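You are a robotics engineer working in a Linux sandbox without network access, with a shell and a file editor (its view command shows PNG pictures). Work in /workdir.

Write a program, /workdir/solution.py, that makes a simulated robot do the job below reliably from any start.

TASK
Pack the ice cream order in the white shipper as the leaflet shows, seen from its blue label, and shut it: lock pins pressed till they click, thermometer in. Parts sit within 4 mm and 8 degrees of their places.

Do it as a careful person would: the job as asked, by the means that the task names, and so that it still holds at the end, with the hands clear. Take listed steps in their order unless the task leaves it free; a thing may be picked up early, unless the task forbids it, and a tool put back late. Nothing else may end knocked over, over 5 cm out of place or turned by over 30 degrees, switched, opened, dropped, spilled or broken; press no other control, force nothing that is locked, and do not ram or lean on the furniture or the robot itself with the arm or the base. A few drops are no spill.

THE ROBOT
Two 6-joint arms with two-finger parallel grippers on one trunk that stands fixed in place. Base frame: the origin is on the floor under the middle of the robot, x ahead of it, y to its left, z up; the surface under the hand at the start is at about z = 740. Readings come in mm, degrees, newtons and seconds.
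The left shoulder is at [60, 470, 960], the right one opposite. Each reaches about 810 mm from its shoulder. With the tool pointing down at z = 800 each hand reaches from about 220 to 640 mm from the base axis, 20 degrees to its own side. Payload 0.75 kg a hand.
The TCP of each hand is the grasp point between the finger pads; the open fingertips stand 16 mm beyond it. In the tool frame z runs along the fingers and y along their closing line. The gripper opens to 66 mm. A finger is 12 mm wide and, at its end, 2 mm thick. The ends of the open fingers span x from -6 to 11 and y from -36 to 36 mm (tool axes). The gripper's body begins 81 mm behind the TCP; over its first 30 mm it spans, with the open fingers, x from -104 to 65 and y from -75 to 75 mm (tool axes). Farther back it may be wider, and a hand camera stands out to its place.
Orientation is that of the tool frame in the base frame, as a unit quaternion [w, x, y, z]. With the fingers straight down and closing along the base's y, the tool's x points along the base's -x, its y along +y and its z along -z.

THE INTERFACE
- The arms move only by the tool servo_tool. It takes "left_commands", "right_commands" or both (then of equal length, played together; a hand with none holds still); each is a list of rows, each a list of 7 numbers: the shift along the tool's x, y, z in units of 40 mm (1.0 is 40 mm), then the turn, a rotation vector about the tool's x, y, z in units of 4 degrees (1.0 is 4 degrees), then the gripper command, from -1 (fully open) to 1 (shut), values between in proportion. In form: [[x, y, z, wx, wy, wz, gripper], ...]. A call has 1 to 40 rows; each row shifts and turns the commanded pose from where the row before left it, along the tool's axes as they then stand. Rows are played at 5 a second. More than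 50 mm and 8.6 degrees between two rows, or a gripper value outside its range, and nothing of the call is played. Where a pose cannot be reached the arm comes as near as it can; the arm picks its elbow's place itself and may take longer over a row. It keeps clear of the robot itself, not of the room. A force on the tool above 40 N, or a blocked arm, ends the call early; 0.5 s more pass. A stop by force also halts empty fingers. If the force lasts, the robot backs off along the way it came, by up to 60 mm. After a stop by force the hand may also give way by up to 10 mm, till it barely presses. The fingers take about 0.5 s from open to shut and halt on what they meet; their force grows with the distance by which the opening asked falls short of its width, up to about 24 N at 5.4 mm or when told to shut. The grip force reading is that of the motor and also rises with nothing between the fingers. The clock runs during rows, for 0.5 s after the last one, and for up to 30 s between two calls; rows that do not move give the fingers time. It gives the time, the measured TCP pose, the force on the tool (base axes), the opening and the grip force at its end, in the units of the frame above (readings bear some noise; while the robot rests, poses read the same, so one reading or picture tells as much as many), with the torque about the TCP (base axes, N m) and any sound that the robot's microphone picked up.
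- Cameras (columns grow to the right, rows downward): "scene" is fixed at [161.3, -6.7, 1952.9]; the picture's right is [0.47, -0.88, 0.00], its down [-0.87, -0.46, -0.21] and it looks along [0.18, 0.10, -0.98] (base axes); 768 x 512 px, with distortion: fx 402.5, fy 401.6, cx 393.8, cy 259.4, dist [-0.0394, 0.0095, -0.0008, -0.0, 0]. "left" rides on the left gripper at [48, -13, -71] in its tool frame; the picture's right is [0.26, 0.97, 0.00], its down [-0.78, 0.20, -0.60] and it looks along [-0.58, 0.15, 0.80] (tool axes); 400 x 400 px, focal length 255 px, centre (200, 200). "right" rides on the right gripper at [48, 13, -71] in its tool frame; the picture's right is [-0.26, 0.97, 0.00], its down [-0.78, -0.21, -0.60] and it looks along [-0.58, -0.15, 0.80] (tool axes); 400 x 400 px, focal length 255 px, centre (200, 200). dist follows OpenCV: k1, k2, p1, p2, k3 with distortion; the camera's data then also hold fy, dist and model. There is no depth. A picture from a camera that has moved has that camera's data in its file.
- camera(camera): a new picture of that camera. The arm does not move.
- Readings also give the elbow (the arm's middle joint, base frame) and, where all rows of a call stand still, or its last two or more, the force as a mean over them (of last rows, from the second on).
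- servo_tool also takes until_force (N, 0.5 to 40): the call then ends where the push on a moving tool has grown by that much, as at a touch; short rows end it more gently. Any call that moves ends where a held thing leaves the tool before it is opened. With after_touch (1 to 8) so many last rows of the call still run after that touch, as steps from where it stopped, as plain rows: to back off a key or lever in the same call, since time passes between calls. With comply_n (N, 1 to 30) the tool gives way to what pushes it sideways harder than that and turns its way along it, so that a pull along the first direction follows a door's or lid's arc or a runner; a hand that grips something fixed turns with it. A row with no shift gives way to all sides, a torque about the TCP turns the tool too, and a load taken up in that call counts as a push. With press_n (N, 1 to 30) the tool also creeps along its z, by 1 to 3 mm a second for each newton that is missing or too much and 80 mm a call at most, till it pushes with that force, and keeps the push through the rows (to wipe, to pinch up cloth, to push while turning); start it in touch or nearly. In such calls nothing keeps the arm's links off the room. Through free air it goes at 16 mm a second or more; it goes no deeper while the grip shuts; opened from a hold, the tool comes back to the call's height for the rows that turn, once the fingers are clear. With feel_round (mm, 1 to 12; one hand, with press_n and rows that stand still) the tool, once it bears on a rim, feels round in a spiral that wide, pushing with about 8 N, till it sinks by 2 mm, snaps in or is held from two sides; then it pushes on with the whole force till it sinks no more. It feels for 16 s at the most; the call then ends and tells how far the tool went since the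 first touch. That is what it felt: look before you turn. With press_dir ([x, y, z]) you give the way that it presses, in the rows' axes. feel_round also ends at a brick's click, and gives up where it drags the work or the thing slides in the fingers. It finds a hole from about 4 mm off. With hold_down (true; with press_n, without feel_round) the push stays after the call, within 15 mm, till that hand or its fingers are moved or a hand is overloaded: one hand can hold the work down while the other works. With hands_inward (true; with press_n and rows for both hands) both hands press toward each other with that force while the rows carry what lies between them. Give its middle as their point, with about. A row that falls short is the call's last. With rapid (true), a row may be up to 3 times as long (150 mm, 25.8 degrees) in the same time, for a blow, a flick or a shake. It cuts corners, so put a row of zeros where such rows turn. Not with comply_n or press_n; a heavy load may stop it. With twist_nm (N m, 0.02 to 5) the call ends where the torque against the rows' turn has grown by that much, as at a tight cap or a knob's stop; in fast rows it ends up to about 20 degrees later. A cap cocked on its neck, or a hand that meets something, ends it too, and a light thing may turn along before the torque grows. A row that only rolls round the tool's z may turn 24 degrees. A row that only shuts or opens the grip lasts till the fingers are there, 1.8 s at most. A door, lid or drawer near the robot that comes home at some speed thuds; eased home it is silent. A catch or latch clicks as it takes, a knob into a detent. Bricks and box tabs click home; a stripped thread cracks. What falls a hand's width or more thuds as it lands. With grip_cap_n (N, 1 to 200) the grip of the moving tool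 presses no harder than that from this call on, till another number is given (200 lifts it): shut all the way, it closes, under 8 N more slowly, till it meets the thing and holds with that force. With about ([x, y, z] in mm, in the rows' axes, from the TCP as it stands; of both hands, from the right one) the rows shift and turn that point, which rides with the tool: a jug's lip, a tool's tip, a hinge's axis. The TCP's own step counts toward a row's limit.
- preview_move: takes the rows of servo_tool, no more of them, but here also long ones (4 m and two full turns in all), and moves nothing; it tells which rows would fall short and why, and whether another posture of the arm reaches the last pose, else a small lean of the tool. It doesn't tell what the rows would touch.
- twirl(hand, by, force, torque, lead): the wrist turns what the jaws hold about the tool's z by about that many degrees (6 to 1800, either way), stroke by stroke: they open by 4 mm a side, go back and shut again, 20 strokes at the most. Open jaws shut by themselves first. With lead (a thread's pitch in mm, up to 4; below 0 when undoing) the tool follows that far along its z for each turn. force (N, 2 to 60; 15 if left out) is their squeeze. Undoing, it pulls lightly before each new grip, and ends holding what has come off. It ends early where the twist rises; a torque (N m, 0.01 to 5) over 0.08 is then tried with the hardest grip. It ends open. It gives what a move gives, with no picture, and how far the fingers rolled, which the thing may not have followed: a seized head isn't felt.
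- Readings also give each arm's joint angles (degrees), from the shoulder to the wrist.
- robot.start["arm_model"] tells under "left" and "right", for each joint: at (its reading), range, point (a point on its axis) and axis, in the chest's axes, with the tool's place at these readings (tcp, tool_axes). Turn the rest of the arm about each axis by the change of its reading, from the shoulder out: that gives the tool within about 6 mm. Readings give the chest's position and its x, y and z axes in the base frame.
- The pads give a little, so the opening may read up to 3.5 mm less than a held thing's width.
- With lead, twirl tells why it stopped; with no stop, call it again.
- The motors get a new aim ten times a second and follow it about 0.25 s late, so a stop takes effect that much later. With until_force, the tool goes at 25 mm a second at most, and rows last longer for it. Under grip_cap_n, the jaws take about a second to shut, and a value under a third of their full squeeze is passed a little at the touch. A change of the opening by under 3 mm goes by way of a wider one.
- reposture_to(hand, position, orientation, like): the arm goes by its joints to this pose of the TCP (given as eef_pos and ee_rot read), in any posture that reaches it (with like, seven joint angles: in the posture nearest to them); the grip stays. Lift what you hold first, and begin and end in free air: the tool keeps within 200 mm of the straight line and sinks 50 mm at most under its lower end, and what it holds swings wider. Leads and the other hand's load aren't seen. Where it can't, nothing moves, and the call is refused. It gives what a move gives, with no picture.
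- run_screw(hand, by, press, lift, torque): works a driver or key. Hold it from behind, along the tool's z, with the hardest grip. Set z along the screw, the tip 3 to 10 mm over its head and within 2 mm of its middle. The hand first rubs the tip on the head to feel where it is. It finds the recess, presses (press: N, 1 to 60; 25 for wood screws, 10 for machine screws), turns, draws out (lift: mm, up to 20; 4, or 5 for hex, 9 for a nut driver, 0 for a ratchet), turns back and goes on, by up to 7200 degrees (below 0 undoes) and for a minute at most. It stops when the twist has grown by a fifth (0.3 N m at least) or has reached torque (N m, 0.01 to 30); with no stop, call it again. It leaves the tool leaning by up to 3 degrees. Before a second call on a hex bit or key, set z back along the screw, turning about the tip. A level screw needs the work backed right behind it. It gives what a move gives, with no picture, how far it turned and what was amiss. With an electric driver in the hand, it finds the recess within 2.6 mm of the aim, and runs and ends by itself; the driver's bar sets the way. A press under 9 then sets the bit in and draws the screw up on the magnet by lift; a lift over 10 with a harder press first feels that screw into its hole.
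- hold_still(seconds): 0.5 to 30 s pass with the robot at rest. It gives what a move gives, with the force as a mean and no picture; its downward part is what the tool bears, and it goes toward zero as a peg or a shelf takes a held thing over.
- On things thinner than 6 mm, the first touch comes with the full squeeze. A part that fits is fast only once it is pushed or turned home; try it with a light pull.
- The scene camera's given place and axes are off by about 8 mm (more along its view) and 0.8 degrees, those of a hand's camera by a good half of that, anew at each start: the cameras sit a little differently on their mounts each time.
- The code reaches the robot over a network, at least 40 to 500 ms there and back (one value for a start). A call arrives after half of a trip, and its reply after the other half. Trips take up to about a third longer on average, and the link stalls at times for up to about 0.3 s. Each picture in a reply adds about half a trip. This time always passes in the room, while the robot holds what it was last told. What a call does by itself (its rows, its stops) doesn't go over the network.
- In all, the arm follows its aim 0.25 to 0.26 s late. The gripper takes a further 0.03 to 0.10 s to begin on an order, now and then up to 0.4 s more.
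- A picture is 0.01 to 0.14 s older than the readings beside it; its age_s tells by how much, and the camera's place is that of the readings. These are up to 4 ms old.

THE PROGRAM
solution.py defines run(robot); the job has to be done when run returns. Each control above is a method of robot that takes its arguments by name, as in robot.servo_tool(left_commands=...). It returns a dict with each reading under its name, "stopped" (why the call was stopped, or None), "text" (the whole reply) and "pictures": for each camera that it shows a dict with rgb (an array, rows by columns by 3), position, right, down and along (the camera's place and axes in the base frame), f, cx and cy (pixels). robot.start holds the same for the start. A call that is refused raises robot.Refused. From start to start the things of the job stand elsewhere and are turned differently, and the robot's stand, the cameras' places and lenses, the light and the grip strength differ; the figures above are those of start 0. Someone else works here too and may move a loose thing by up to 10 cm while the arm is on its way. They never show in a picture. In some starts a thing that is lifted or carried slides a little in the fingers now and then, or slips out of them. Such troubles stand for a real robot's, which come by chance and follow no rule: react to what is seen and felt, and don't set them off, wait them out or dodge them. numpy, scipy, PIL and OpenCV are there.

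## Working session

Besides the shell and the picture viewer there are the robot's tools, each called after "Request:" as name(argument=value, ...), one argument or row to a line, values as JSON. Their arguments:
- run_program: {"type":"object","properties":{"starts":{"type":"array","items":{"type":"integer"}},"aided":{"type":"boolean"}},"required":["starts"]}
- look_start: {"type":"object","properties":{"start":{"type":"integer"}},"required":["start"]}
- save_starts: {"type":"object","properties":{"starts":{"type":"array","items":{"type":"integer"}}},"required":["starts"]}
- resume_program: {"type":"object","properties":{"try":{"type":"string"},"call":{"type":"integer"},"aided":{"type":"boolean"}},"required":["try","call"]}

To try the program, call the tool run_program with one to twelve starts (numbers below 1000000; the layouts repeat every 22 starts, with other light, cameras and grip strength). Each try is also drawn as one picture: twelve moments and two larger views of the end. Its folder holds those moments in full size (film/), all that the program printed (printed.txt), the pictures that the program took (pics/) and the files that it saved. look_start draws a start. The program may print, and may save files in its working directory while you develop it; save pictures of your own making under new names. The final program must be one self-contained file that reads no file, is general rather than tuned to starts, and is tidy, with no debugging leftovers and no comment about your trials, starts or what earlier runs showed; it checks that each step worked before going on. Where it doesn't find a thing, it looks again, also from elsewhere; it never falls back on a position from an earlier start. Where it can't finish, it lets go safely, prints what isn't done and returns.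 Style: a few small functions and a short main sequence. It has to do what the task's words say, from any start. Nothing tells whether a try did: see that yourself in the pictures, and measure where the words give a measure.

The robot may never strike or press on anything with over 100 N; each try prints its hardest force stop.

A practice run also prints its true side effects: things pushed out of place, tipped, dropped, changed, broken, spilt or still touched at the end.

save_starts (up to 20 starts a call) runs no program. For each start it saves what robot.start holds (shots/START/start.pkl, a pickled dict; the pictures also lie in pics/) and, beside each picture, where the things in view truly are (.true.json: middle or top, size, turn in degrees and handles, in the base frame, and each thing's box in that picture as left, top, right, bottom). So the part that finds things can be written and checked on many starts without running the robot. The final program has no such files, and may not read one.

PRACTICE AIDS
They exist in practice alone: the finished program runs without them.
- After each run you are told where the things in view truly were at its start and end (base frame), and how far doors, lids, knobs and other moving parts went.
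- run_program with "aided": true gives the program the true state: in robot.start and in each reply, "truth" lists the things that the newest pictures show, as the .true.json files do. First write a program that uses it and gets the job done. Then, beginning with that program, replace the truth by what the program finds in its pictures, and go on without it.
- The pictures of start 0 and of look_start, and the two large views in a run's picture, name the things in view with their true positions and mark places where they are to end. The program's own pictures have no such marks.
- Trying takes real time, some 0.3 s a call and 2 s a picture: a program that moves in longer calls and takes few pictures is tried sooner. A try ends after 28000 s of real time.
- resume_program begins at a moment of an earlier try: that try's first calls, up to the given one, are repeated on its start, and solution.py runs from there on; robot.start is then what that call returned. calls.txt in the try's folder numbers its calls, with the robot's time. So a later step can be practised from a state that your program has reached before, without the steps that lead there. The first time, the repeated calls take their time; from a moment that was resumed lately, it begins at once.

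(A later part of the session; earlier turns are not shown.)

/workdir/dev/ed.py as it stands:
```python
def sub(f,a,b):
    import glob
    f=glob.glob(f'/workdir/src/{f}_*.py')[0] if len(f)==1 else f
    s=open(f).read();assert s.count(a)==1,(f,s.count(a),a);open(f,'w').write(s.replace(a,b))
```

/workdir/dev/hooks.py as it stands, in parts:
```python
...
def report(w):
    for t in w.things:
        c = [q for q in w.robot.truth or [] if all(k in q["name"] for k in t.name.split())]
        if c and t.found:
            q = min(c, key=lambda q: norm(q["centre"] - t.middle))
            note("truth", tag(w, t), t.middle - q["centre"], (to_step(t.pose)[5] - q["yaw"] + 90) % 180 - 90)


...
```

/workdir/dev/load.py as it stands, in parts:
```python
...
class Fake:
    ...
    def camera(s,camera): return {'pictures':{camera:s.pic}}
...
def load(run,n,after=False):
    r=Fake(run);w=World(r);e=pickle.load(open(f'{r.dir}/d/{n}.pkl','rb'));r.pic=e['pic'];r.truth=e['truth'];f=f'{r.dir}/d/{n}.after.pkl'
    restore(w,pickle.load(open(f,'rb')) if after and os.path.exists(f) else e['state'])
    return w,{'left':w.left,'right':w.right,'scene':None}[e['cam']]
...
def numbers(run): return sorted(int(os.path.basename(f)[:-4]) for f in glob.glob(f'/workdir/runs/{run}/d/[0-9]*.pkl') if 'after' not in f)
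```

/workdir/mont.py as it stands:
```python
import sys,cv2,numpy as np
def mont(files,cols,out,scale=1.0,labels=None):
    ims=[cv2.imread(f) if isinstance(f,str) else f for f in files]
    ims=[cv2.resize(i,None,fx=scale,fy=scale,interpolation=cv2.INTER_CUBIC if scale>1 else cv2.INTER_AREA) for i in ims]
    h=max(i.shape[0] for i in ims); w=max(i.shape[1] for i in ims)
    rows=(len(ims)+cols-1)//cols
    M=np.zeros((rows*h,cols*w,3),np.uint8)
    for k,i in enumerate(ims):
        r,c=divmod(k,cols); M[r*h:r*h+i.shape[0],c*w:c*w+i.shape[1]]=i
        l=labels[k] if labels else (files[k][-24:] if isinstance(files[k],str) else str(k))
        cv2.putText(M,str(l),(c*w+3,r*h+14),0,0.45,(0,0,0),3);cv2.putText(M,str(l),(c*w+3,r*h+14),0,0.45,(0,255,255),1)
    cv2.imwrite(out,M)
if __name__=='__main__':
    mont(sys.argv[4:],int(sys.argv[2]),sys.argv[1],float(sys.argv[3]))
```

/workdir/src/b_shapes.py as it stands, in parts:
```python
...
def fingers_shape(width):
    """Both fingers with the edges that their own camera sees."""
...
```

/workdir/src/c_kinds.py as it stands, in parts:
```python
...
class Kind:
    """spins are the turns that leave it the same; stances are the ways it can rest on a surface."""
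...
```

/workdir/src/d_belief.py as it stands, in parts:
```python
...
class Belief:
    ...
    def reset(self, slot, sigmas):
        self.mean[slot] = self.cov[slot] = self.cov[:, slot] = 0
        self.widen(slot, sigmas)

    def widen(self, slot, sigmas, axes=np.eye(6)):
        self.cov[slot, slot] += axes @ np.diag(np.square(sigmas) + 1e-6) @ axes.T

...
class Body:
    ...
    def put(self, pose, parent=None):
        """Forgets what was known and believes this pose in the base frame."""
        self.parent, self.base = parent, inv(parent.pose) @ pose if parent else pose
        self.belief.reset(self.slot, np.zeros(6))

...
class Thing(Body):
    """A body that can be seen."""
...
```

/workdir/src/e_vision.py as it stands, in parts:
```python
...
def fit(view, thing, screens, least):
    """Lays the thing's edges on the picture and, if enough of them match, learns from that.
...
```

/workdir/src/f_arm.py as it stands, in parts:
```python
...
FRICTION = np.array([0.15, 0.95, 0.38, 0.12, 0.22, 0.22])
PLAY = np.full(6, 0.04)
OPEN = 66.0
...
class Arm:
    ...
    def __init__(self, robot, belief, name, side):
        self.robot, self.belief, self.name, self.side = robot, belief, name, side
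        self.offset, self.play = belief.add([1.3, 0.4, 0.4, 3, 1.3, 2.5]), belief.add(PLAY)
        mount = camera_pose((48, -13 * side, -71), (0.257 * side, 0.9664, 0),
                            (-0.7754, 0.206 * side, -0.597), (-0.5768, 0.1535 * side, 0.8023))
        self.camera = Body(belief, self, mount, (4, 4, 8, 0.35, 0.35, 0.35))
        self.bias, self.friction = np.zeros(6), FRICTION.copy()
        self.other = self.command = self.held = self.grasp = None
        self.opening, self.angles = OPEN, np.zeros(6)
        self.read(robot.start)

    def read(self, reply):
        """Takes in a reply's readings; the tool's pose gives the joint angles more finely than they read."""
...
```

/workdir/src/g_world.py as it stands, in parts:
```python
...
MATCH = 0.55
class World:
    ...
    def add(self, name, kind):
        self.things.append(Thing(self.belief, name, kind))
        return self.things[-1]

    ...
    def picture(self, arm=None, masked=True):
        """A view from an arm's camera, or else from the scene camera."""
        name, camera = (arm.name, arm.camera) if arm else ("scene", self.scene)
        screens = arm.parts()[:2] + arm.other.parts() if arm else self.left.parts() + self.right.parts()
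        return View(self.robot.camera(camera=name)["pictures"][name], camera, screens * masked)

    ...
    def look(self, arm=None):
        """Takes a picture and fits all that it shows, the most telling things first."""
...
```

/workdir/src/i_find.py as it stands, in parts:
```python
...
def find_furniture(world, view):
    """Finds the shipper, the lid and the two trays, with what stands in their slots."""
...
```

```bash
cd /workdir && cat src/g_world.py src/h_moves.py src/i_find.py src/z_main.py tmp/z_survey.py build.sh dev/hooks.py dev/load.py dev/v.py dev/ed.py
```

```text
# ---------------------------------------------------------------- the table and what is on it

class Terrain:
    """A map of the heights of shapes on the table."""
    CORNER, SIZE = np.array([100, -900]), np.array([900, 2000])

    def __init__(self, parts):
        heights = np.zeros(self.SIZE[::-1], np.uint8)
        solids = [carry(pose, solid.corners) for shape, pose in parts for solid in shape.solids]
        for corners in sorted(solids, key=lambda corners: corners[:, Z].max()):
            outline = cv2.convexHull((corners[:, :2] - self.CORNER).round().astype(np.int32))
            cv2.fillConvexPoly(heights, outline, int(np.clip(corners[:, Z].max() - TABLE + 0.5, 0, 255)))
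        self.grown = {0: heights}

    def height(self, points, margin=0):
        """The greatest height within the margin of each point."""
        if margin not in self.grown:
            disc = cv2.getStructuringElement(cv2.MORPH_ELLIPSE, (2 * margin + 1,) * 2)
            self.grown[margin] = cv2.dilate(self.grown[0], disc)
        x, y = np.moveaxis(np.clip(points[..., :2] - self.CORNER + 0.5, 0, self.SIZE - 1).astype(int), -1, 0)
        return TABLE + self.grown[margin][y, x]

    def gap(self, points, margin):
        """How far each set of points stays above everything within the margin."""
        return (points[..., Z] - self.height(points, margin)).min(-1)


MATCH = 0.55


class World:
    def __init__(self, robot):
        self.robot, self.belief, self.things = robot, Belief(), []
        self.left, self.right = self.arms = [Arm(robot, self.belief, *arm) for arm in (("left", 1), ("right", -1))]
        self.left.other, self.right.other = self.right, self.left
        picture = robot.start["pictures"]["scene"]
        stand = camera_pose(*(picture[key] for key in ("position", "right", "down", "along")))
        self.scene = Body(self.belief, None, stand, (8, 8, 18, 0.7, 0.7, 0.7))
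        self.shipper, self.lid = self.add("shipper", SHIPPER), self.add("lid", LID)
        self.rack, self.tray = self.add("divider rack", RACK), self.add("brick tray", TRAY)
        self.dividers = [self.add("long divider", LONG)] + [self.add("short divider", SHORT) for _ in BOTH]
        self.bricks = [self.add("ice brick", BRICK) for _ in TRAY_SLOTS]
        self.cups = [self.add(flavour + " cup", kind) for flavour, kind in CUPS.items() for _ in BOTH]
        self.pins = [self.add("lock pin", PIN) for _ in BOTH]
        self.thermometer = self.add("thermometer", THERMOMETER)
        self.room = None

    def add(self, name, kind):
        self.things.append(Thing(self.belief, name, kind))
        return self.things[-1]

    def parts(self, *but):
        return [(thing.shape, thing.pose) for thing in self.things if thing.found and thing not in but]

    def terrain(self, *but):
        return Terrain(self.parts(self.left.held, self.right.held, *but))

    def picture(self, arm=None, masked=True):
        """A view from an arm's camera, or else from the scene camera."""
        name, camera = (arm.name, arm.camera) if arm else ("scene", self.scene)
        screens = arm.parts()[:2] + arm.other.parts() if arm else self.left.parts() + self.right.parts()
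        return View(self.robot.camera(camera=name)["pictures"][name], camera, screens * masked)

    def match(self, view, thing):
        """Fits one thing; tells whether it is there, or None if it is not in view."""
        share = fit(view, thing, self.parts(thing), MATCH)
        view.matches[thing] = None if share is None else bool(share >= MATCH)
        view.shares = getattr(view, "shares", []) + [(thing, share)]  #D
        return view.matches[thing]

    def look(self, arm=None):
        """Takes a picture and fits all that it shows, the most telling things first."""
        view = self.picture(arm)
        counts = {thing: Marks(view, thing.shape, thing.pose, []).count for thing in self.things if thing.found}
        for thing in sorted(counts, key=lambda thing: (thing.parent in self.arms, -counts[thing])):
            if counts[thing] >= 12:
                self.match(view, thing)
        seen(self, view)  #D
        return view


# ---------------------------------------------------------------- getting about

def strain(arm, joints):
    """A cost for postures that grows toward the arm's limits and is infinite beyond them."""
    angles = joints - arm.error
    cost = (np.square(np.maximum(45 - angles[..., 2], 0) / 14) + np.square(np.maximum(30 - angles[..., 4], 0) / 12)
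            + np.square(angles[..., 3] / 90) + np.square(angles[..., 5] / 150))
    return np.where(((angles > JOINT_LOW) & (angles < JOINT_HIGH)).all(-1), cost, np.inf)


def raised(arm, pose, height):
    """The pose lifted by a height, and drawn toward the shoulder as far as the arm's length asks."""
    pose = at(z=height) @ pose
    wrist = carry(pose, [0, 0, -HAND]) - SHOULDER * [1, arm.side, 1]
    excess = norm(wrist[:2]) - np.sqrt(600.5 ** 2 - wrist[Z] ** 2)
    return at(*-unit(wrist[:2]) * max(excess, 0)) @ pose


def hand_points(arm):
    """Points all over the hand and what it holds, in the tool's frame."""
    points = [finger_points(max(arm.width, arm.opening)), PALM_POINTS]
    if arm.held:
        points.append(carry(arm.held.local, arm.held.shape.points[::5]))
    return np.vstack(points)


def elbow_room(arm, joints):
    """How far the arm keeps from the other one in each posture."""
    frames = link_frames(arm.side, joints)
    points = np.concatenate([carry(frames[-1], hand_points(arm)[::3]), carry(frames[-1], PALM.corners),
                             carry(frames[2], LINKS[2].points[::20])], -2)
    others = arm.other.parts() + [(thing.shape, thing.pose) for thing in [arm.other.held] if thing]
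    return np.min([shape.distance(carry(inv(pose), points.reshape(-1, 3))).reshape(len(joints), -1).min(1)
                   for shape, pose in others], 0)


def way_to(world, arm, goal):
    """Joint angles up from where the hand is, over everything, and down to a pose."""
    terrain, points = world.terrain(), hand_points(arm)
    for level in TABLE + np.arange(20, 300, 15):
        up, down = (solve_joints(arm.side, np.array([raised(arm, end, height) for height in climb(
            level - carry(end, points)[:, Z].min())])) for end in (arm.pose, goal))
        over = joint_way(arm.side, up[-1], down[-1])
        if terrain.gap(carry(tool_pose(arm.side, np.vstack([up[-1], over])), points), 22).min() > 20:
            return np.vstack([up, over, down[::-1]])
    raise Trouble(f"the {arm.name} arm has no free way")


def climb(height):
    """Heights for the rows of a rise that begins gently."""
    heights = [0.0]
    while heights[-1] < height:
        heights.append(min(heights[-1] + min(5 + 0.6 * heights[-1], 25), height))
    return heights


def travel(world, arm, goal):
    """Takes the hand to a pose; the other arm steps back first if it is in the way."""
    path = way_to(world, arm, goal)
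    if elbow_room(arm, path).min() < 45 and not arm.other.held:
        step_back(world, arm.other)
    arm.follow(path)


def step_back(world, arm):
    arm.follow(way_to(world, arm, at(330, 450 * arm.side, 980) @ about(Y, 180)))


def park(world, arm):
    """Swings the arm off the table, where it hides nothing from the scene camera."""
    arm.follow(way_to(world, arm, at(20, 250 * arm.side, 1020) @ about(Z, -100 * arm.side) @ about(Y, 180)))


def viewpoint(world, arm, point, distance, dislike):
    """A free pose from which the arm's camera sees the point; dislike rates sight lines and postures."""
    yaw, pitch, roll, far = RANDOM.uniform([-180, -30, -20, 0.9], [180, 60, 20, 2.2], (4000, 4)).T
    turns = about(Z, yaw) @ about(X, roll) @ about(Y, 180 - pitch)
    eye = arm.camera.local[:3, 3]
    sights = carry(turns, unit([5, 0, 70] - eye))
    poses = at(*(point - sights * far[:, None] * distance - carry(turns, eye)).T) @ turns
    joints = solve_joints(arm.side, poses)
    costs = strain(arm, joints) / 3 + np.nan_to_num(
        4 * abs(far - 1) + dislike(sights, joints) + abs(joints - arm.joints).max(1) / 120)
    best = np.argsort(costs)[:min(300, np.isfinite(costs).sum())]
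    terrain, points = world.terrain(), carry(poses[best], hand_points(arm))
    rays = point - sights[best, None] * np.arange(50, 250, 8)[:, None]
    best = best[(terrain.gap(points, 22) > 25) & (points[..., X].min(1) > 150) & (terrain.gap(rays, 8) > 0)]
    for k in best:
        if elbow_room(arm, joints[k:k + 1]) > 60:
            return poses[k]
    return None


def from_above(sights, joints):
    return 8 * (1 + sights[:, Z])


def look_at(world, arm, point, distance=250, dislike=from_above):
    """A view of a point from a good place, or None if the arm has no such place."""
    pose = viewpoint(world, arm, point, distance, dislike)
    if pose is None:
        return None
    if not arm.held:
        arm.opening = OPEN
    travel(world, arm, pose)
    return world.look(arm)


# ---------------------------------------------------------------- finding things

AREA = (np.array([210.0, -720.0]), np.array([810.0, 880.0]))


def resting_poses(terrain, stance, yaws, area, tile, stride):
    """Groups of poses, tile by tile and yaw by yaw, in which a thing may rest in an area."""
    steps = grid(*[np.arange(0, tile, stride)] * 2)
    for corner in grid(*(np.arange(low, high, tile) for low, high in zip(*area))):
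        spots = corner + steps
        heights = terrain.height(spots)
        for yaw in yaws:
            yield at(*spots.T, heights) @ about(Z, yaw) @ stance


def find_furniture(world, view):
    """Finds the shipper, the lid and the two trays, with what stands in their slots."""
    for thing, load, slots in ((world.lid, [], []), (world.shipper, [], []),
                               (world.rack, world.dividers, RACK_SLOTS), (world.tray, world.bricks, TRAY_SLOTS)):
        shape = joined([(thing.shape, np.eye(4))] + [(part.shape, slot) for part, slot in zip(load, slots)])
        groups = resting_poses(Terrain([]), np.eye(4), range(0, 360 if load else 180, 12), AREA, 315, 15)
        rating, pose = hunt([view], shape, groups)[0]
        note("furniture", thing.name, rating, to_step(pose))  #D
        thing.put(pose)
        thing.loosen(25, 3)
        for part, slot in zip(load, slots):
            part.put(pose @ slot, thing)
            part.loosen(0.5, 0.3)
        for part in [thing] + load:
            part.found = True
        own, thing.shape = thing.shape, shape
        fit(view, thing, [], 0.3)
        thing.shape = own


def calibrate(world, arm, points):
    """Learns the errors of an arm and its camera from views of the points in varied postures."""
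    fingers, views, postures = Thing(world.belief, "fingers", Kind(fingers_shape(arm.width))), [], []
    fingers.put(arm.pose, arm)

    def sameness(sights, joints):
        return from_above(sights, joints) / 2 + sum(
            3 * np.exp(-norm((joints - other)[:, 3:] / [25, 25, 70], axis=1)) for other in postures)

    for point in points:
        pose = viewpoint(world, arm, point, 380, sameness)
        if pose is not None:
            travel(world, arm, pose)
            if len(views) < 2:
                share = fit(world.picture(arm, masked=False), fingers, [], MATCH)
                note("fingers", share, world.belief.mean[arm.camera.slot])  #D
            views.append(world.look(arm))
            postures.append(arm.joints)
            note("offset", world.belief.mean[arm.offset], np.sqrt(np.diag(world.belief.cov))[arm.offset])  #D
    return views


def survey(world):
    for arm in world.arms:
        arm.take_command()
        park(world, arm)
    scene = world.picture()
    find_furniture(world, scene)
    rack, tray = world.rack.pose, world.tray.pose
    views = calibrate(world, world.left, [world.shipper.middle, world.lid.middle, world.shipper.middle,
                                          *carry(rack, [(130, 0, 0), (-50, 0, 0), (-230, 0, 0)])])[-3:]
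    step_back(world, world.left)
    views += calibrate(world, world.right, carry(tray, [(50, 100, 40), (50, 0, 40), (0, 200, 40), (-100, 80, 0),
                                                        (-100, -150, 0), (100, -200, 0)]))[-3:]
    scene.pose = world.scene.pose
    return [scene] + views


def run(robot):
    robot = Logged(robot)  #D
    world = World(robot)
    robot.world = world  #D
    arm = world.left
    arm.take_command()
    A = at(560, 330, 960) @ about(Z, -40) @ about(Y, 180); qa = solve_joints(1, A)
    def go(q0, q1, n): arm.send(tool_pose(1, np.linspace(q0, q1, n + 1)[1:]))
    def show(t): note(t, qa - arm.angles, (A - arm.pose)[:3, 3])
    def rep(q):
        arm.command = tool_pose(1, q); x, y, z, w = Rotation.from_matrix(arm.command[:3, :3]).as_quat().tolist()
        robot.reposture_to(hand="left", position=arm.command[:3, 3].tolist(), orientation=[w, x, y, z])
    for mode in ("rep", "plain", "far", "farrep"):
        for k in range(4):
            if "far" in mode:
                q = qa + RANDOM.uniform(-1, 1, 6) * [40, 0, 0, 25, 20, 120] + [0, -20, 20, 0, 0, 0]
                go(qa, q, 14); go(q, qa - 4, 14)
            if "rep" in mode: rep(qa - 4)
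            if mode == "plain": go(qa, qa - 4, 3)
            go(qa - 4, qa, 6); show(mode)
    for k in range(3):
        go(qa, qa, 2); show("still")
    finish(world)  #D
def run(robot):
    robot = Logged(robot)  #D
    world = World(robot)
    robot.world = world  #D
    views = survey(world)
    keep_views(world, views)  #D
    report(world)  #D
    world.left.opening = 20
    for yaw in (0, 90):
        travel(world, world.left, at(400, 150, 940) @ about(Z, yaw) @ about(Y, 180))
        look_at(world, world.right, world.left.pose[:3, 3] + [0, 0, 60], 300, lambda s, j: 8 * abs(s[:, Z] + .1))
    step_back(world, world.right)
    p = world.rack.pose[:3, 3] + [480, 330, 160]
    look_at(world, world.left, p, 380, lambda s, j: 10 * norm(s - [.85, 0, -.5], axis=1))
    finish(world)  #D
#!/bin/bash
# ./build.sh        -> solution.py with development hooks (notes.txt, d/ snapshots)
# ./build.sh final  -> clean solution.py (lines ending in #D dropped)
cd /workdir
if [ "$1" = final ]; then cat src/*.py | grep -v '#D$' > solution.py; else cat src/*.py dev/hooks.py > solution.py; echo "RESUME = '$1'" >> solution.py; fi
python -c "import ast;ast.parse(open('solution.py').read())" && wc -l solution.py


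# ---- development hooks
import pickle, time, os, traceback
np.set_printoptions(precision=2, suppress=True, linewidth=190)
MOVES = []
_LOG = {"t": 0, "calls": 0, "pic": 0, "t0": time.time(), "file": None}


def note(*a):
    a = [round(float(v), 2) if isinstance(v, (float, np.floating)) else v for v in a]
    print(f"[{_LOG['calls']} {_LOG['t']:.0f}s]", *a, file=_LOG["file"], flush=True)


def _bodies(w): return w.things + [w.scene, w.left.camera, w.right.camera, w.left, w.right]


def snapshot(w):
    B = _bodies(w); ix = lambda b: None if b is None else B.index(b)
    return dict(mean=w.belief.mean.copy(), cov=w.belief.cov.copy(), room=w.room,
                things=[(t.base, ix(t.parent), t.found, getattr(t, "home", None) and t.home.key) for t in w.things], scene=w.scene.base,
                arms=[dict(bias=a.bias.copy(), friction=a.friction.copy(), command=a.command, opening=a.opening, angles=a.angles, width=a.width,
                           held=ix(a.held), grasp=a.grasp and vars(a.grasp)) for a in w.arms])


def restore(w, s):
    B = _bodies(w); w.belief.mean, w.belief.cov, w.room, w.scene.base = s["mean"].copy(), s["cov"].copy(), s["room"], s["scene"]
    for t, (base, p, f, h) in zip(w.things, s["things"]):
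        t.base, t.parent, t.found = base, None if p is None else B[p], f
        t.home = None if h is None else [q for q in w.seats if q.key == h][0]
    for a, d in zip(w.arms, s["arms"]):
        vars(a).update(d); a.held = None if d["held"] is None else B[d["held"]]; a.grasp = d["grasp"] and Grasp(**d["grasp"])


class Logged:
    def __init__(s, robot):
        s.robot, s.start, s.Refused, s.world, s.truth = robot, robot.start, robot.Refused, None, robot.start.get("truth")
        os.makedirs("d", exist_ok=True); _LOG["file"] = open("notes.txt", "w")
        pickle.dump(dict(robot.start), open("d/start.pkl", "wb"))

    def __getattr__(s, name):
        def call(**kw):
            _LOG["calls"] += 1
            r = getattr(s.robot, name)(**kw); _LOG["t"] = r.get("time", _LOG["t"]); s.truth = r.get("truth") or s.truth
            if name == "camera":
                _LOG["pic"] = _LOG["calls"]
                pickle.dump(dict(cam=kw["camera"], pic=r["pictures"][kw["camera"]], state=snapshot(s.world), truth=s.truth), open(f"d/{_LOG['calls']}.pkl", "wb"))
            elif name != "preview_move":
                odd = {k: v for k, v in r.items() if not k.startswith(("left_", "right_", "chest", "left joints", "right joints")) and k not in ("text", "time", "pictures", "truth") and v is not None}
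                if odd: note("REPLY", name, odd)
            return r
        return call


def tag(w, t): return t.name[:2] + t.name.split()[-1][:2] * (" " in t.name) + str(w.things.index(t))


def seen(w, view):
    note("look", "L" if view.camera is w.left.camera else "R" if view.camera is w.right.camera else "S",
         " ".join(f"{tag(w, t)}:{s * 100:.0f}{'!' * (not view.matches[t])}" for t, s in getattr(view, "shares", []) if s is not None))
    s = snapshot(w); s["cov"] = s["cov"][:1, :1]
    pickle.dump(s, open(f"d/{_LOG['pic']}.after.pkl", "wb")); view.number = _LOG["pic"]


def checkpoint(w, what):
    note("CHECKPOINT", what); pickle.dump(snapshot(w), open(f"d/cp{_LOG['calls']}.pkl", "wb"))


def keep_views(w, views): pickle.dump([(getattr(v, "number", None), v.pose) for v in views], open("d/views.pkl", "wb")); checkpoint(w, "views")


def report(w):
    for t in w.things:
        c = [q for q in w.robot.truth or [] if all(k in q["name"] for k in t.name.split())]
        if c and t.found:
            q = min(c, key=lambda q: norm(q["centre"] - t.middle))
            note("truth", tag(w, t), t.middle - q["centre"], (to_step(t.pose)[5] - q["yaw"] + 90) % 180 - 90)


def finish(w):
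    pickle.dump(MOVES, open("d/moves.pkl", "wb")); note("END real", round(time.time() - _LOG["t0"]), "cpu", round(time.process_time()))
import glob,sys,pickle,time,json,os
sys.path.insert(0,'/workdir')
from mont import mont
for _f in sorted(glob.glob('/workdir/src/*.py')): exec(compile(open(_f).read(),_f,'exec'))
np.set_printoptions(precision=2,suppress=True,linewidth=170)
def draw(view,items,s=2,screens=()):
    im=cv2.resize(np.clip(view.image[:,:,::-1],0,255).astype(np.uint8),None,fx=s,fy=s,interpolation=cv2.INTER_CUBIC)
    c,_=cv2.findContours(cv2.resize(view.clear.astype(np.uint8),None,fx=s,fy=s),cv2.RETR_LIST,cv2.CHAIN_APPROX_NONE);cv2.drawContours(im,c,-1,(0,255,255),1)
    for k,(shape,pose,*col) in enumerate(items):
        m=Marks(view,shape,pose,[(a[0],a[1]) for j,a in enumerate(items) if j!=k],2000)
        for u in view.project(carry(pose,m.points[:m.count])): cv2.circle(im,tuple(np.round(((u+.5)*s-.5)*16).astype(int)),12,col[0] if col else (0,0,255),-1,cv2.LINE_AA,4)
    return im
exec(open('/workdir/dev/hooks.py').read())
class Fake:
    def __init__(s,run):
        s.dir=glob.glob(f'/workdir/runs/{run}')[0];s.start=pickle.load(open(s.dir+'/d/start.pkl','rb'));s.truth=s.start.get('truth')
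    def camera(s,camera): return {'pictures':{camera:s.pic}}
def seen(w,view): print(" ".join(f"{tag(w, t)}:{s * 100:.0f}" for t, s in getattr(view, "shares", []) if s is not None))
def load(run,n,after=False):
    r=Fake(run);w=World(r);e=pickle.load(open(f'{r.dir}/d/{n}.pkl','rb'));r.pic=e['pic'];r.truth=e['truth'];f=f'{r.dir}/d/{n}.after.pkl'
    restore(w,pickle.load(open(f,'rb')) if after and os.path.exists(f) else e['state'])
    return w,{'left':w.left,'right':w.right,'scene':None}[e['cam']]
def loadcp(run,n):
    r=Fake(run);w=World(r);restore(w,pickle.load(open(f'{r.dir}/d/cp{n}.pkl','rb')));return w
def numbers(run): return sorted(int(os.path.basename(f)[:-4]) for f in glob.glob(f'/workdir/runs/{run}/d/[0-9]*.pkl') if 'after' not in f)
# usage: v.py RUN "n n n" [cols] [scale]   overlays after the fit -> tmp/a.png (RUN:n picks another run; nb = before fit; nr = raw)
exec(open('/workdir/dev/load.py').read())
run=sys.argv[1];ns=sys.argv[2].split() if sys.argv[2]!='all' else [str(n) for n in numbers(run)];ims=[]
for n in ns:
    if ':' in n: run,n=n.split(':')
    w,arm=load(run,n.rstrip('br'),n[-1]!='b');v=w.picture(arm);im=draw(v,w.parts() if n[-1]!='r' else [])
    ims.append(im[::-1,::-1].copy() if arm else cv2.resize(im,(1200,800))[:,200:1000].copy())
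mont(ims,int(sys.argv[3]) if len(sys.argv)>3 else 4,'/workdir/tmp/a.png',float(sys.argv[4])/2 if len(sys.argv)>4 else .5,ns)
def sub(f,a,b):
    import glob
    f=glob.glob(f'/workdir/src/{f}_*.py')[0] if len(f)==1 else f
    s=open(f).read();assert s.count(a)==1,(f,s.count(a),a);open(f,'w').write(s.replace(a,b))
```

```bash
cd /workdir && cat runs/011_start1/notes.txt; ls runs; ls shots/0 shots/0/pics; python -c "
import json
for t in json.load(open('shots/0/pics/000_scene.true.json')): print(t)
" | cut -c1-220
```

```text
[3 5s] rep [ 0.13 -0.47  0.8   0.31 -0.32  0.13] [-2.4  -1.71  0.1 ]
[5 7s] rep [ 0.22 -0.65  0.89  0.26 -0.03  0.12] [-3.81 -1.91  1.3 ]
[7 10s] rep [ 0.17 -0.67  0.86  0.32 -0.16  0.14] [-3.22 -1.89  1.6 ]
[9 13s] rep [ 0.1  -0.59  0.69  0.22 -0.11  0.02] [-2.5  -0.99  1.79]
[11 16s] plain [ 0.3  -0.22 -0.1   0.3   0.1   0.22] [-0.99 -3.62  2.49]
[13 19s] plain [ 0.22 -0.27 -0.05  0.26  0.25  0.12] [-1.43 -2.6   2.69]
[15 22s] plain [ 0.12 -0.2  -0.35  0.26  0.68  0.02] [-1.53 -1.6   3.68]
[17 25s] plain [ 0.29 -0.19 -0.27  0.26  0.51  0.21] [-1.67 -3.22  3.1 ]
[20 34s] far [ 0.27 -0.56  0.76  0.18 -0.07  0.25] [-3.31 -2.29  1.1 ]
[23 42s] far [ 0.11 -0.68  1.    0.47 -0.31  0.02] [-3.2  -1.81  0.99]
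[26 51s] far [ 0.27 -0.35  0.37  0.31  0.13  0.31] [-2.71 -2.9   1.2 ]
[29 60s] far [ 0.49 -1.39  1.79 -0.02 -0.83  0.59] [-4.7  -3.23  3.3 ]
[33 69s] farrep [ 0.2  -0.39  0.21  0.36  0.3   0.22] [-2.59 -2.52  2.39]
[37 78s] farrep [ 0.38 -0.59  0.57  0.1   0.08  0.41] [-3.31 -3.    2.39]
[41 88s] farrep [ 0.36 -0.25  0.1   0.41  0.17  0.3 ] [-2.2 -4.3  1.7]
[45 103s] farrep [ 0.12 -0.12 -0.12  0.16  0.38  0.02] [-1.29 -1.31  1.69]
[46 104s] still [ 0.13 -0.21 -0.13  0.06  0.18  0.03] [-0.5  -1.3   2.58]
[47 105s] still [ 0.1  -0.21 -0.18  0.09  0.19  0.02] [-0.32 -1.21  2.9 ]
[48 106s] still [ 0.07 -0.24 -0.21  0.08  0.2   0.01] [-0.13 -0.92  3.29]
[48 106s] END real 56 cpu 1
003_start0
004_start9
005_start10
005_start7
006_start13
007_start13
008_start15
008_start17
008_start8
009_start1
010_start1
011_start1
shots/0:
pics
start.pkl

shots/0/pics:
000_left.json
000_left.png
000_left.true.json
000_right.json
000_right.png
000_right.true.json
000_scene.json
000_scene.png
000_scene.true.json
time_s
things
```

View /workdir/start0/pics/000_scene.png

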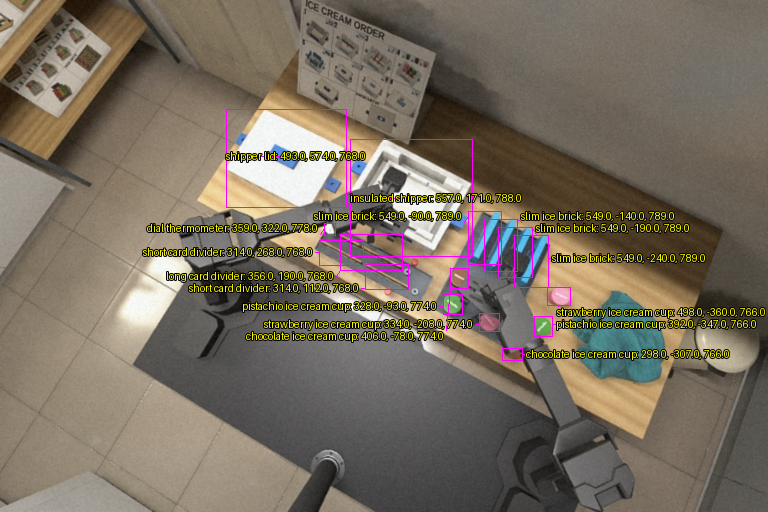

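```bash
cd /workdir && cat > dev/lay.py <<'E'
import json,sys
for s in range(22):
    T=json.load(open(f'shots/{s}/pics/000_scene.true.json'))['things']
    if s==0: print(T[0])
    def g(n): return [t for t in T if n in t['name']]
    def f(t,y=True): return '(%d,%d%s)'%(t['centre'][0],t['centre'][1],',%d°'%t['yaw'] if y else '')
    print(s,'S',*[f(t) for t in g('insulated')],'L',*[f(t) for t in g(' lid')],'long',*[f(t,0) for t in g('long')],'br',f(g('brick')[0]),'th',*['(%d,%d,%d)'%tuple(t['centre']) for t in g('therm')],'cups',*[f(t,0) for t in g('cup')],'pin',*[f(t,0) for t in g('pin')])
E
python dev/lay.py
```

```text
{'name': 'insulated shipper', 'centre': [557.0, 171.0, 788.0], 'size': [376.0, 234.0, 97.0], 'yaw': -91.0, 'tilt': 0, 'foot_top_z': [740.0, 837.0], 'box': [350, 139, 472, 256]}
0 S (557,171,-91°) L (493,574,-90°) long (356,190) br (549,-90,0°) th (359,322,778) cups (334,-208) (498,-360) (298,-307) (406,-78) (328,-93) (392,-347) pin
1 S (669,174,0°) L (477,559,172°) long (406,240) br (599,-40,0°) th (331,297,760) cups (373,-178) (462,-146) (561,-291) (469,-40) (391,-40) (472,-315) pin
2 S (559,189,-88°) L (478,560,166°) long (356,190) br (549,-90,0°) th (359,322,778) cups (341,-165) (361,-381) (341,-240) (419,-90) (643,-340) (419,-165) pin
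3 S (636,161,-1°) L (469,544,9°) long (356,190) br (549,-90,0°) th (359,322,778) cups (341,-165) (419,-240) (501,-333) (458,-14) (341,-90) (419,-165) pin
4 S (700,170,172°) L (506,587,0°) long (406,240) br (599,-40,0°) th (551,331,769) cups (391,-115) (625,-317) (490,-321) (355,-295) (391,-40) (472,-170) pin
5 S (590,214,-92°) L (509,544,0°) long (406,240) br (599,-40,0°) th (306,399,769) cups (391,-115) (469,-190) (381,-314) (571,-293) (391,-40) (469,-115) pin
6 S (617,314,-93°) L (522,674,-4°) long (406,340) br (599,60,0°) th (468,479,769) cups (486,-196) (469,-90) (391,-90) (469,60) (391,60) (469,-15) pin
7 S (528,278,-93°) L (475,617,1°) long (356,290) br (549,10,0°) th (359,422,778) cups (323,-249) (340,-110) (629,-271) (419,10) (341,10) (425,-110) pin
8 S (597,223,-86°) L (530,592,-10°) long (406,240) br (599,-40,0°) th (409,372,778) cups (319,-172) (428,-280) (718,-259) (469,-40) (391,-40) (424,-140) pin
9 S (570,188,-88°) L (477,564,-2°) long (356,190) br (549,-90,0°) th (359,322,778) cups (341,-165) (419,-240) (305,-351) (419,-90) (341,-90) (419,-165) pin
10 S (547,162,-89°) L (460,495,-2°) long (356,190) br (567,-86,0°) th (359,322,778) cups (501,-349) (437,-236) (327,-361) (437,-86) (359,-85) (437,-161) pin
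11 S (600,205,-90°) L (539,587,8°) long (406,240) br (599,-40,0°) th (423,392,760) cups (391,-115) (613,-301) (351,-306) (469,-40) (391,-40) (523,-321) pin
12 S (590,318,-93°) L (522,734,-4°) long (406,340) br (599,60,0°) th (497,587,769) cups (391,-15) (469,-90) (391,-90) (564,-222) (391,60) (469,-15) pin
13 S (535,262,-93°) L (477,649,7°) long (356,290) br (549,10,0°) th (359,422,778) cups (277,-203) (596,-259) (455,-214) (419,10) (341,10) (424,-103) pin
14 S (610,225,-93°) L (475,631,89°) long (406,240) br (597,-31,1°) th (331,343,759) cups (317,-155) (469,-338) (361,-301) (684,-318) (389,-35) (469,-109) pin
15 S (697,211,2°) L (529,620,-3°) long (406,240) br (599,-40,0°) th (410,412,759) cups (391,-115) (424,-308) (588,-269) (469,-40) (391,-40) (469,-115) pin
16 S (531,62,-94°) L (498,476,-83°) long (356,90) br (549,-190,0°) th (259,119,769) cups (341,-265) (428,-452) (520,-427) (419,-190) (341,-190) (322,-463) pin
17 S (531,264,-87°) L (474,662,-90°) long (356,290) br (549,10,0°) th (299,508,769) cups (341,-65) (419,-140) (320,-263) (419,10) (341,10) (548,-277) pin
18 S (607,238,-95°) L (540,587,179°) long (406,240) br (599,-40,0°) th (409,372,778) cups (391,-115) (413,-202) (614,-302) (469,-40) (391,-40) (320,-240) pin
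19 S (585,207,-92°) L (512,571,-179°) long (406,240) br (599,-40,0°) th (327,361,768) cups (381,-133) (469,-190) (346,-276) (469,-40) (391,-40) (465,-331) pin
20 S (679,175,-8°) L (527,635,161°) long (406,240) br (599,-40,0°) th (313,299,759) cups (515,-302) (396,-336) (317,-225) (469,-40) (601,-317) (389,-94) pin
21 S (531,170,-90°) L (477,580,-144°) long (356,190) br (557,-85,-1°) th (359,322,778) cups (586,-332) (326,-344) (347,-232) (492,-368) (349,-82) (426,-158) pin (277,37)
```

```bash
cd /workdir && cat runs/009_start1/notes.txt | cut -c1-170 | head -50; cat dev/t.py
```

```text
[2 5s] REPLY servo_tool {"left joints allow a turn about the tool's z of": [170.0, -170.0]}
[4 11s] REPLY servo_tool {"right joints allow a turn about the tool's z of": [170.0, -170.0]}
[5 11s] furniture lid 0.51 [459.1  559.85 740.     0.     0.   172.77]
[5 11s] furniture shipper 0.45 [663.45 179.5  740.     0.     0.     1.57]
[5 11s] furniture divider rack 0.45 [380.42 217.89 740.     0.     0.   -88.83]
[5 11s] furniture brick tray 0.46 [ 515.03 -113.37  740.      0.      0.      0.7 ]
[6 24s] REPLY servo_tool {"left joints allow a turn about the tool's z of": [100.0, -240.0]}
[7 24s] fingers 1.0 [ 4.83  0.8   2.6  -0.31 -0.11  0.09]
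[8 24s] look L sh0:92 brtr3:68 icbr7:99 icbr8:100 icbr9:100 icbr10:95 dira2:66
[8 24s] offset [-0.12 -0.05 -0.02  0.47 -1.28 -1.43] [0.68 0.21 0.34 0.3  0.29 0.76]
[9 30s] REPLY servo_tool {"left joints allow a turn about the tool's z of": [180.0, -160.0]}
[10 30s] fingers 0.99 [ 4.79  0.65  2.69 -0.38 -0.11  0.07]
[11 30s] look L li1:98 sh0:95
[11 30s] offset [-0.61 -0.4   0.61  0.56 -1.81 -2.05] [0.51 0.15 0.24 0.1  0.16 0.17]
[12 35s] REPLY servo_tool {"left joints allow a turn about the tool's z of": [270.0, -80.0]}
[13 35s] look L sh0:93 dira2:97 li1:96 lodi4:97
[13 35s] offset [-0.53 -0.37  0.59  0.53 -1.93 -2.  ] [0.49 0.12 0.2  0.07 0.11 0.14]
[14 39s] REPLY servo_tool {"left joints allow a turn about the tool's z of": [310.0, -30.0]}
[15 39s] look L dira2:88 li1:99 sh0:84 brtr3:88 lodi4:94 shdi6:96 shdi5:95
[15 39s] offset [-0.65 -0.28  0.38  0.44 -1.81 -1.89] [0.49 0.09 0.14 0.05 0.09 0.12]
[16 43s] REPLY servo_tool {"left joints allow a turn about the tool's z of": [340.0, -10.0]}
[17 43s] look L dira2:92 lodi4:94 shdi6:96 li1:85 shdi5:91 sh0:69
[17 43s] offset [-0.67 -0.3   0.39  0.48 -1.84 -1.96] [0.48 0.09 0.13 0.04 0.08 0.11]
[18 49s] REPLY servo_tool {"left joints allow a turn about the tool's z of": [180.0, -160.0]}
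[19 49s] look L li1:99 sh0:84 dira2:88 shdi5:85 lodi4:100
[19 49s] offset [-0.78 -0.28  0.38  0.49 -1.79 -1.94] [0.47 0.08 0.12 0.04 0.07 0.1 ]
[20 52s] REPLY servo_tool {"left joints allow a turn about the tool's z of": [180.0, -170.0]}
[21 57s] REPLY servo_tool {"right joints allow a turn about the tool's z of": [110.0, -230.0]}
[22 57s] fingers 0.98 [ 1.59 -1.25  5.24 -0.55  0.03 -0.53]
[23 57s] look R sh0:82 brtr3:58 icbr8:85 icbr9:84 icbr7:84 icbr10:69
[23 57s] offset [ 1.28  0.14 -0.45 -3.4  -2.24  3.4 ] [0.13 0.22 0.32 0.23 0.25 0.34]
[24 60s] REPLY servo_tool {"right joints allow a turn about the tool's z of": [140.0, -210.0]}
[25 60s] fingers 0.99 [ 1.6  -1.67  5.39 -0.81  0.02 -0.53]
[26 60s] look R brtr3:71 sh0:55! icbr7:62 icbr8:80 icbr10:87 icbr9:94
[26 60s] offset [ 1.22  0.48 -0.69 -3.5  -2.33  3.39] [0.1  0.18 0.28 0.15 0.18 0.24]
[27 68s] REPLY servo_tool {"right joints allow a turn about the tool's z of": [310.0, -30.0]}
[28 68s] look R sh0:88 dira2:80 brtr3:54! shdi6:88 li1:98 icbr7:65 icbr8:44! lodi4:79 shdi5:57
[28 68s] offset [ 1.45  0.36 -0.56 -3.78 -2.25  3.81] [0.07 0.16 0.27 0.08 0.13 0.15]
[29 70s] REPLY servo_tool {"right joints allow a turn about the tool's z of": [300.0, -40.0]}
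[30 70s] look R dira2:80 brtr3:66 shdi6:99 lodi4:93 sh0:40!
[30 70s] offset [ 1.46  0.42 -0.67 -3.79 -2.23  3.86] [0.07 0.13 0.22 0.07 0.11 0.13]
[31 75s] REPLY servo_tool {"right joints allow a turn about the tool's z of": [250.0, -90.0]}
[32 75s] look R dira2:64 brtr3:50! sh0:81 icbr10:65 lodi4:71 shdi6:81 icbr7:82 shdi5:71 li1:33! icbr9:49! icbr8:68
[32 75s] offset [ 1.59  0.29 -0.4  -3.94 -2.28  4.09] [0.05 0.12 0.2  0.05 0.1  0.1 ]
[33 79s] REPLY servo_tool {"right joints allow a turn about the tool's z of": [330.0, -20.0]}
[34 79s] look R brtr3:65 icbr10:14! dira2:44! icbr9:14! icbr8:4! sh0:44! icbr7:11!
[34 79s] offset [ 1.65  0.06 -0.08 -3.9  -2.25  4.24] [0.05 0.11 0.18 0.05 0.1  0.1 ]
[34 79s] CHECKPOINT views
[34 79s] truth sh0 [4.58 0.07 0.5 ] 0.34
[34 79s] truth li1 [ 3.99  0.51 -0.  ] -0.39
exec(open('/workdir/dev/load.py').read())
run='009_start1';N=[n for n in numbers(run) if os.path.exists(f'runs/{run}/d/{n}.after.pkl')]
w=loadcp(run,34);B=w.belief
for t in w.things:
    c=[q for q in w.robot.truth if all(k in q["name"] for k in t.name.split())]
    if c and t.found:
        q=min(c,key=lambda q:norm(q["centre"]-t.middle));t.put(at(*q['centre'][:2],q['foot_top_z'][0])@about(Z,q['yaw']))
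w.rack.put(w.dividers[0].pose@inv(RACK_SLOTS[0]));w.tray.put(w.bricks[0].pose@inv(TRAY_SLOTS[0]))
for t in(w.shipper,w.lid): t.loosen(.4,.4)
for t in w.things: t.loosen(.2,.05)
for a in w.arms:
    m=B.mean[a.offset].copy();B.reset(a.offset,np.ones(6)*.5);B.mean[a.offset]=m
    m=B.mean[a.camera.slot].copy();B.reset(a.camera.slot,[.5,.5,.5,.3,.3,.3]);B.mean[a.camera.slot]=m
for rep in range(2):
  for n in N:
    e=pickle.load(open(f'runs/{run}/d/{n}.pkl','rb'));w.robot.pic=e['pic'];arm=w.left if e['cam']=='left' else w.right
    for a,d in zip(w.arms,e['state']['arms']): a.angles,a.width=d['angles'],d['width'];B.reset(a.play,np.ones(6)*.3)
    v=w.picture(arm)
    for t in sorted([t for t in w.things if t.found],key=lambda t:-Marks(v,t.shape,t.pose,[]).count): w.match(v,t)
    p=e['pic'];C=camera_pose(p['position'],p['right'],p['down'],p['along'])
    if rep: print(n,arm.angles.round(),arm.error,np.sqrt(np.diag(B.cov))[arm.play].max().round(2),(C-tool_pose(arm.side,arm.angles)@arm.camera.base)[:3,3],[int(s*100) for t,s in v.shares if s is not None])
for a in w.arms: print(B.mean[a.camera.slot])
for m in pickle.load(open(f'runs/{run}/d/moves.pkl','rb')): print(m[0],m[3][1:3].round(),m[5].astype(int),m[3]-m[4],m[3]-m[4]+m[6]+m[5]*m[7])
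```

```bash
cd /workdir && python - <<'E'
exec(open('dev/ed.py').read())
sub('f','PLAY = np.full(6, 0.04)','PLAY = np.full(6, 0.1)')
sub('f','belief.add([1.3, 0.4, 0.4, 3, 1.3, 2.5])','belief.add([1.5, 1, 1, 3, 1.5, 3])')
sub('f','(4, 4, 8, 0.35, 0.35, 0.35)','(4, 4, 8, 0.6, 0.6, 0.6)')
E
cat > dev/replay.py <<'E'
exec(open('/workdir/dev/load.py').read())
run=sys.argv[1]
if len(sys.argv)>2: PLAY[:]=eval(sys.argv[2])
r=Fake(run);w=World(r);B=w.belief;N=numbers(run)
F={a:Thing(B,'fingers',Kind(fingers_shape(65.9))) for a in w.arms}
for n in N:
    e=pickle.load(open(f'{r.dir}/d/{n}.pkl','rb'));r.pic=e['pic'];r.truth=r.truth or e['truth'];arm={'left':w.left,'right':w.right,'scene':None}[e['cam']]
    for a,d in zip(w.arms,e['state']['arms']):
        tr=abs(a.angles-d['angles']).max()
        if tr>.06: B.reset(a.play,PLAY);B.widen(a.offset,np.full(6,.002*np.sqrt(tr)))
        a.angles,a.width=d['angles'],d['width']
    if arm is None: find_furniture(w,w.picture())
    elif not os.path.exists(f'{r.dir}/d/{n}.after.pkl'): F[arm].put(arm.pose,arm);fit(w.picture(arm,False),F[arm],[],MATCH)
    else: print(n,end=' ');w.look(arm);print('   ',B.mean[arm.offset],B.mean[arm.play],B.mean[arm.camera.slot])
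report(w)
E
python dev/replay.py 009_start1
```

```text
[0 0s] furniture lid 0.55 [459.31 558.55 740.     0.     0.    -7.71]
[0 0s] furniture shipper 0.42 [662.08 177.8  740.     0.     0.     1.05]
[0 0s] furniture divider rack 0.46 [379.28 219.96 740.     0.     0.   -89.11]
[0 0s] furniture brick tray 0.44 [ 516.01 -116.91  740.      0.      0.      1.97]
8 sh0:92 brtr3:67 icbr7:99 icbr8:100 icbr9:100 icbr10:95 dira2:62
    [-0.13 -0.26  0.3   0.43 -1.34 -1.43] [-0.   -0.    0.    0.   -0.01 -0.  ] [ 4.76  0.64  2.79 -0.39 -0.08  0.09]
11 li1:97 sh0:100
    [-0.71 -0.68  1.03  0.55 -1.92 -2.05] [-0.02  0.   -0.01  0.   -0.03  0.03] [ 4.96  0.54  2.87 -0.44 -0.21  0.06]
13 sh0:93 dira2:96 li1:97 lodi4:97
    [-0.73 -0.57  0.88  0.51 -2.03 -1.98] [ 0.01  0.01  0.01  0.01 -0.04 -0.02] [ 5.22  0.66  2.85 -0.37 -0.37  0.05]
15 dira2:88 li1:99 sh0:85 lodi4:94 brtr3:87 shdi6:96 shdi5:96
    [-0.49 -0.38  0.48  0.46 -1.85 -1.91] [ 0.04 -0.09 -0.03 -0.04  0.06  0.01] [ 5.32  0.62  2.85 -0.4  -0.43  0.04]
17 dira2:92 lodi4:94 shdi6:96 li1:85 shdi5:91 sh0:72
    [-0.52 -0.39  0.49  0.49 -1.88 -1.97] [-0.02 -0.02 -0.02  0.04 -0.05 -0.02] [ 5.26  0.62  2.85 -0.39 -0.4   0.05]
19 li1:100 sh0:84 dira2:88 shdi5:85 lodi4:100
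    [-0.6  -0.39  0.49  0.51 -1.84 -1.96] [-0.03  0.    0.    0.04  0.06  0.05] [ 5.28  0.68  2.84 -0.36 -0.41  0.05]
23 sh0:81 brtr3:57 icbr8:84 icbr9:81 icbr10:68 icbr7:85
    [ 1.13  0.84 -1.61 -3.07 -1.77  2.82] [ 0.01  0.01 -0.02 -0.   -0.01  0.  ] [ 1.62 -1.8   5.54 -0.89  0.02 -0.5 ]
26 brtr3:70 sh0:50 icbr7:81 icbr8:86 icbr10:85 icbr9:98
    [ 0.97  1.1  -1.76 -2.92 -1.71  2.9 ] [-0.08  0.07  0.09  0.14  0.04  0.16] [ 1.42 -1.66  5.52 -0.79  0.13 -0.54]
28 sh0:87 dira2:79 brtr3:54 li1:94 shdi6:88 icbr7:67 icbr8:44 lodi4:79 shdi5:54
    [ 1.25  1.02 -1.68 -3.44 -1.71  3.43] [ 0.12  0.01 -0.07 -0.05 -0.07  0.02] [ 1.05 -1.26  5.37 -0.54  0.34 -0.57]
30 dira2:80 brtr3:78 shdi6:99 lodi4:83 sh0:62
    [ 1.22  1.15 -2.   -3.42 -1.59  3.47] [-0.09 -0.07 -0.09  0.03 -0.04  0.12] [ 1.04 -1.28  5.38 -0.55  0.35 -0.57]
32 dira2:63 brtr3:59 sh0:68 icbr10:69 lodi4:79 shdi6:73 li1:10 icbr7:83 shdi5:69 icbr9:83 icbr8:92
    [ 1.36  0.89 -1.49 -3.56 -1.71  3.86] [ 0.04  0.16  0.02 -0.01 -0.05  0.22] [ 1.06 -1.28  5.38 -0.56  0.34 -0.57]
34 brtr3:74 icbr10:18 dira2:40 icbr9:16 icbr8:2 sh0:45 icbr7:7
    [ 1.45  0.66 -1.12 -3.58 -1.79  3.95] [ 0.24 -0.01  0.04  0.1   0.08 -0.01] [ 1.11 -1.37  5.41 -0.61  0.31 -0.57]
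37 li1:80
    [ 1.52  0.74 -1.16 -3.69 -1.72  4.07] [-0.02  0.16  0.12 -0.21  0.08  0.03] [ 1.08 -1.32  5.39 -0.59  0.33 -0.57]
40 li1:90 dira2:60 sh0:93 shdi5:96
    [ 1.56  0.68 -1.06 -3.77 -1.73  4.14] [ 0.04  0.05  0.03 -0.24  0.02 -0.  ] [ 1.09 -1.26  5.38 -0.54  0.32 -0.57]
43 
    [-0.31 -0.39  0.48  0.5  -1.82 -1.93] [0. 0. 0. 0. 0. 0.] [ 5.3   0.69  2.84 -0.35 -0.42  0.05]
[0 0s] truth sh0 [5.19 2.21 0.5 ] 0.5
[0 0s] truth li1 [3.42 2.08 0.  ] -0.2
[0 0s] truth lodi4 [ 5.08  1.11 -0.  ] 0.22
[0 0s] truth shdi5 [ 4.57  1.13 -0.  ] 0.23
[0 0s] truth shdi6 [5.23 0.89 0.  ] 0.23
[0 0s] truth icbr7 [5.94 2.46 0.  ] 0.23
[0 0s] truth icbr8 [5.75 2.54 0.  ] 0.13
[0 0s] truth icbr9 [5.86 2.79 0.  ] 0.11
[0 0s] truth icbr10 [5.96 3.07 0.  ] -0.11
```

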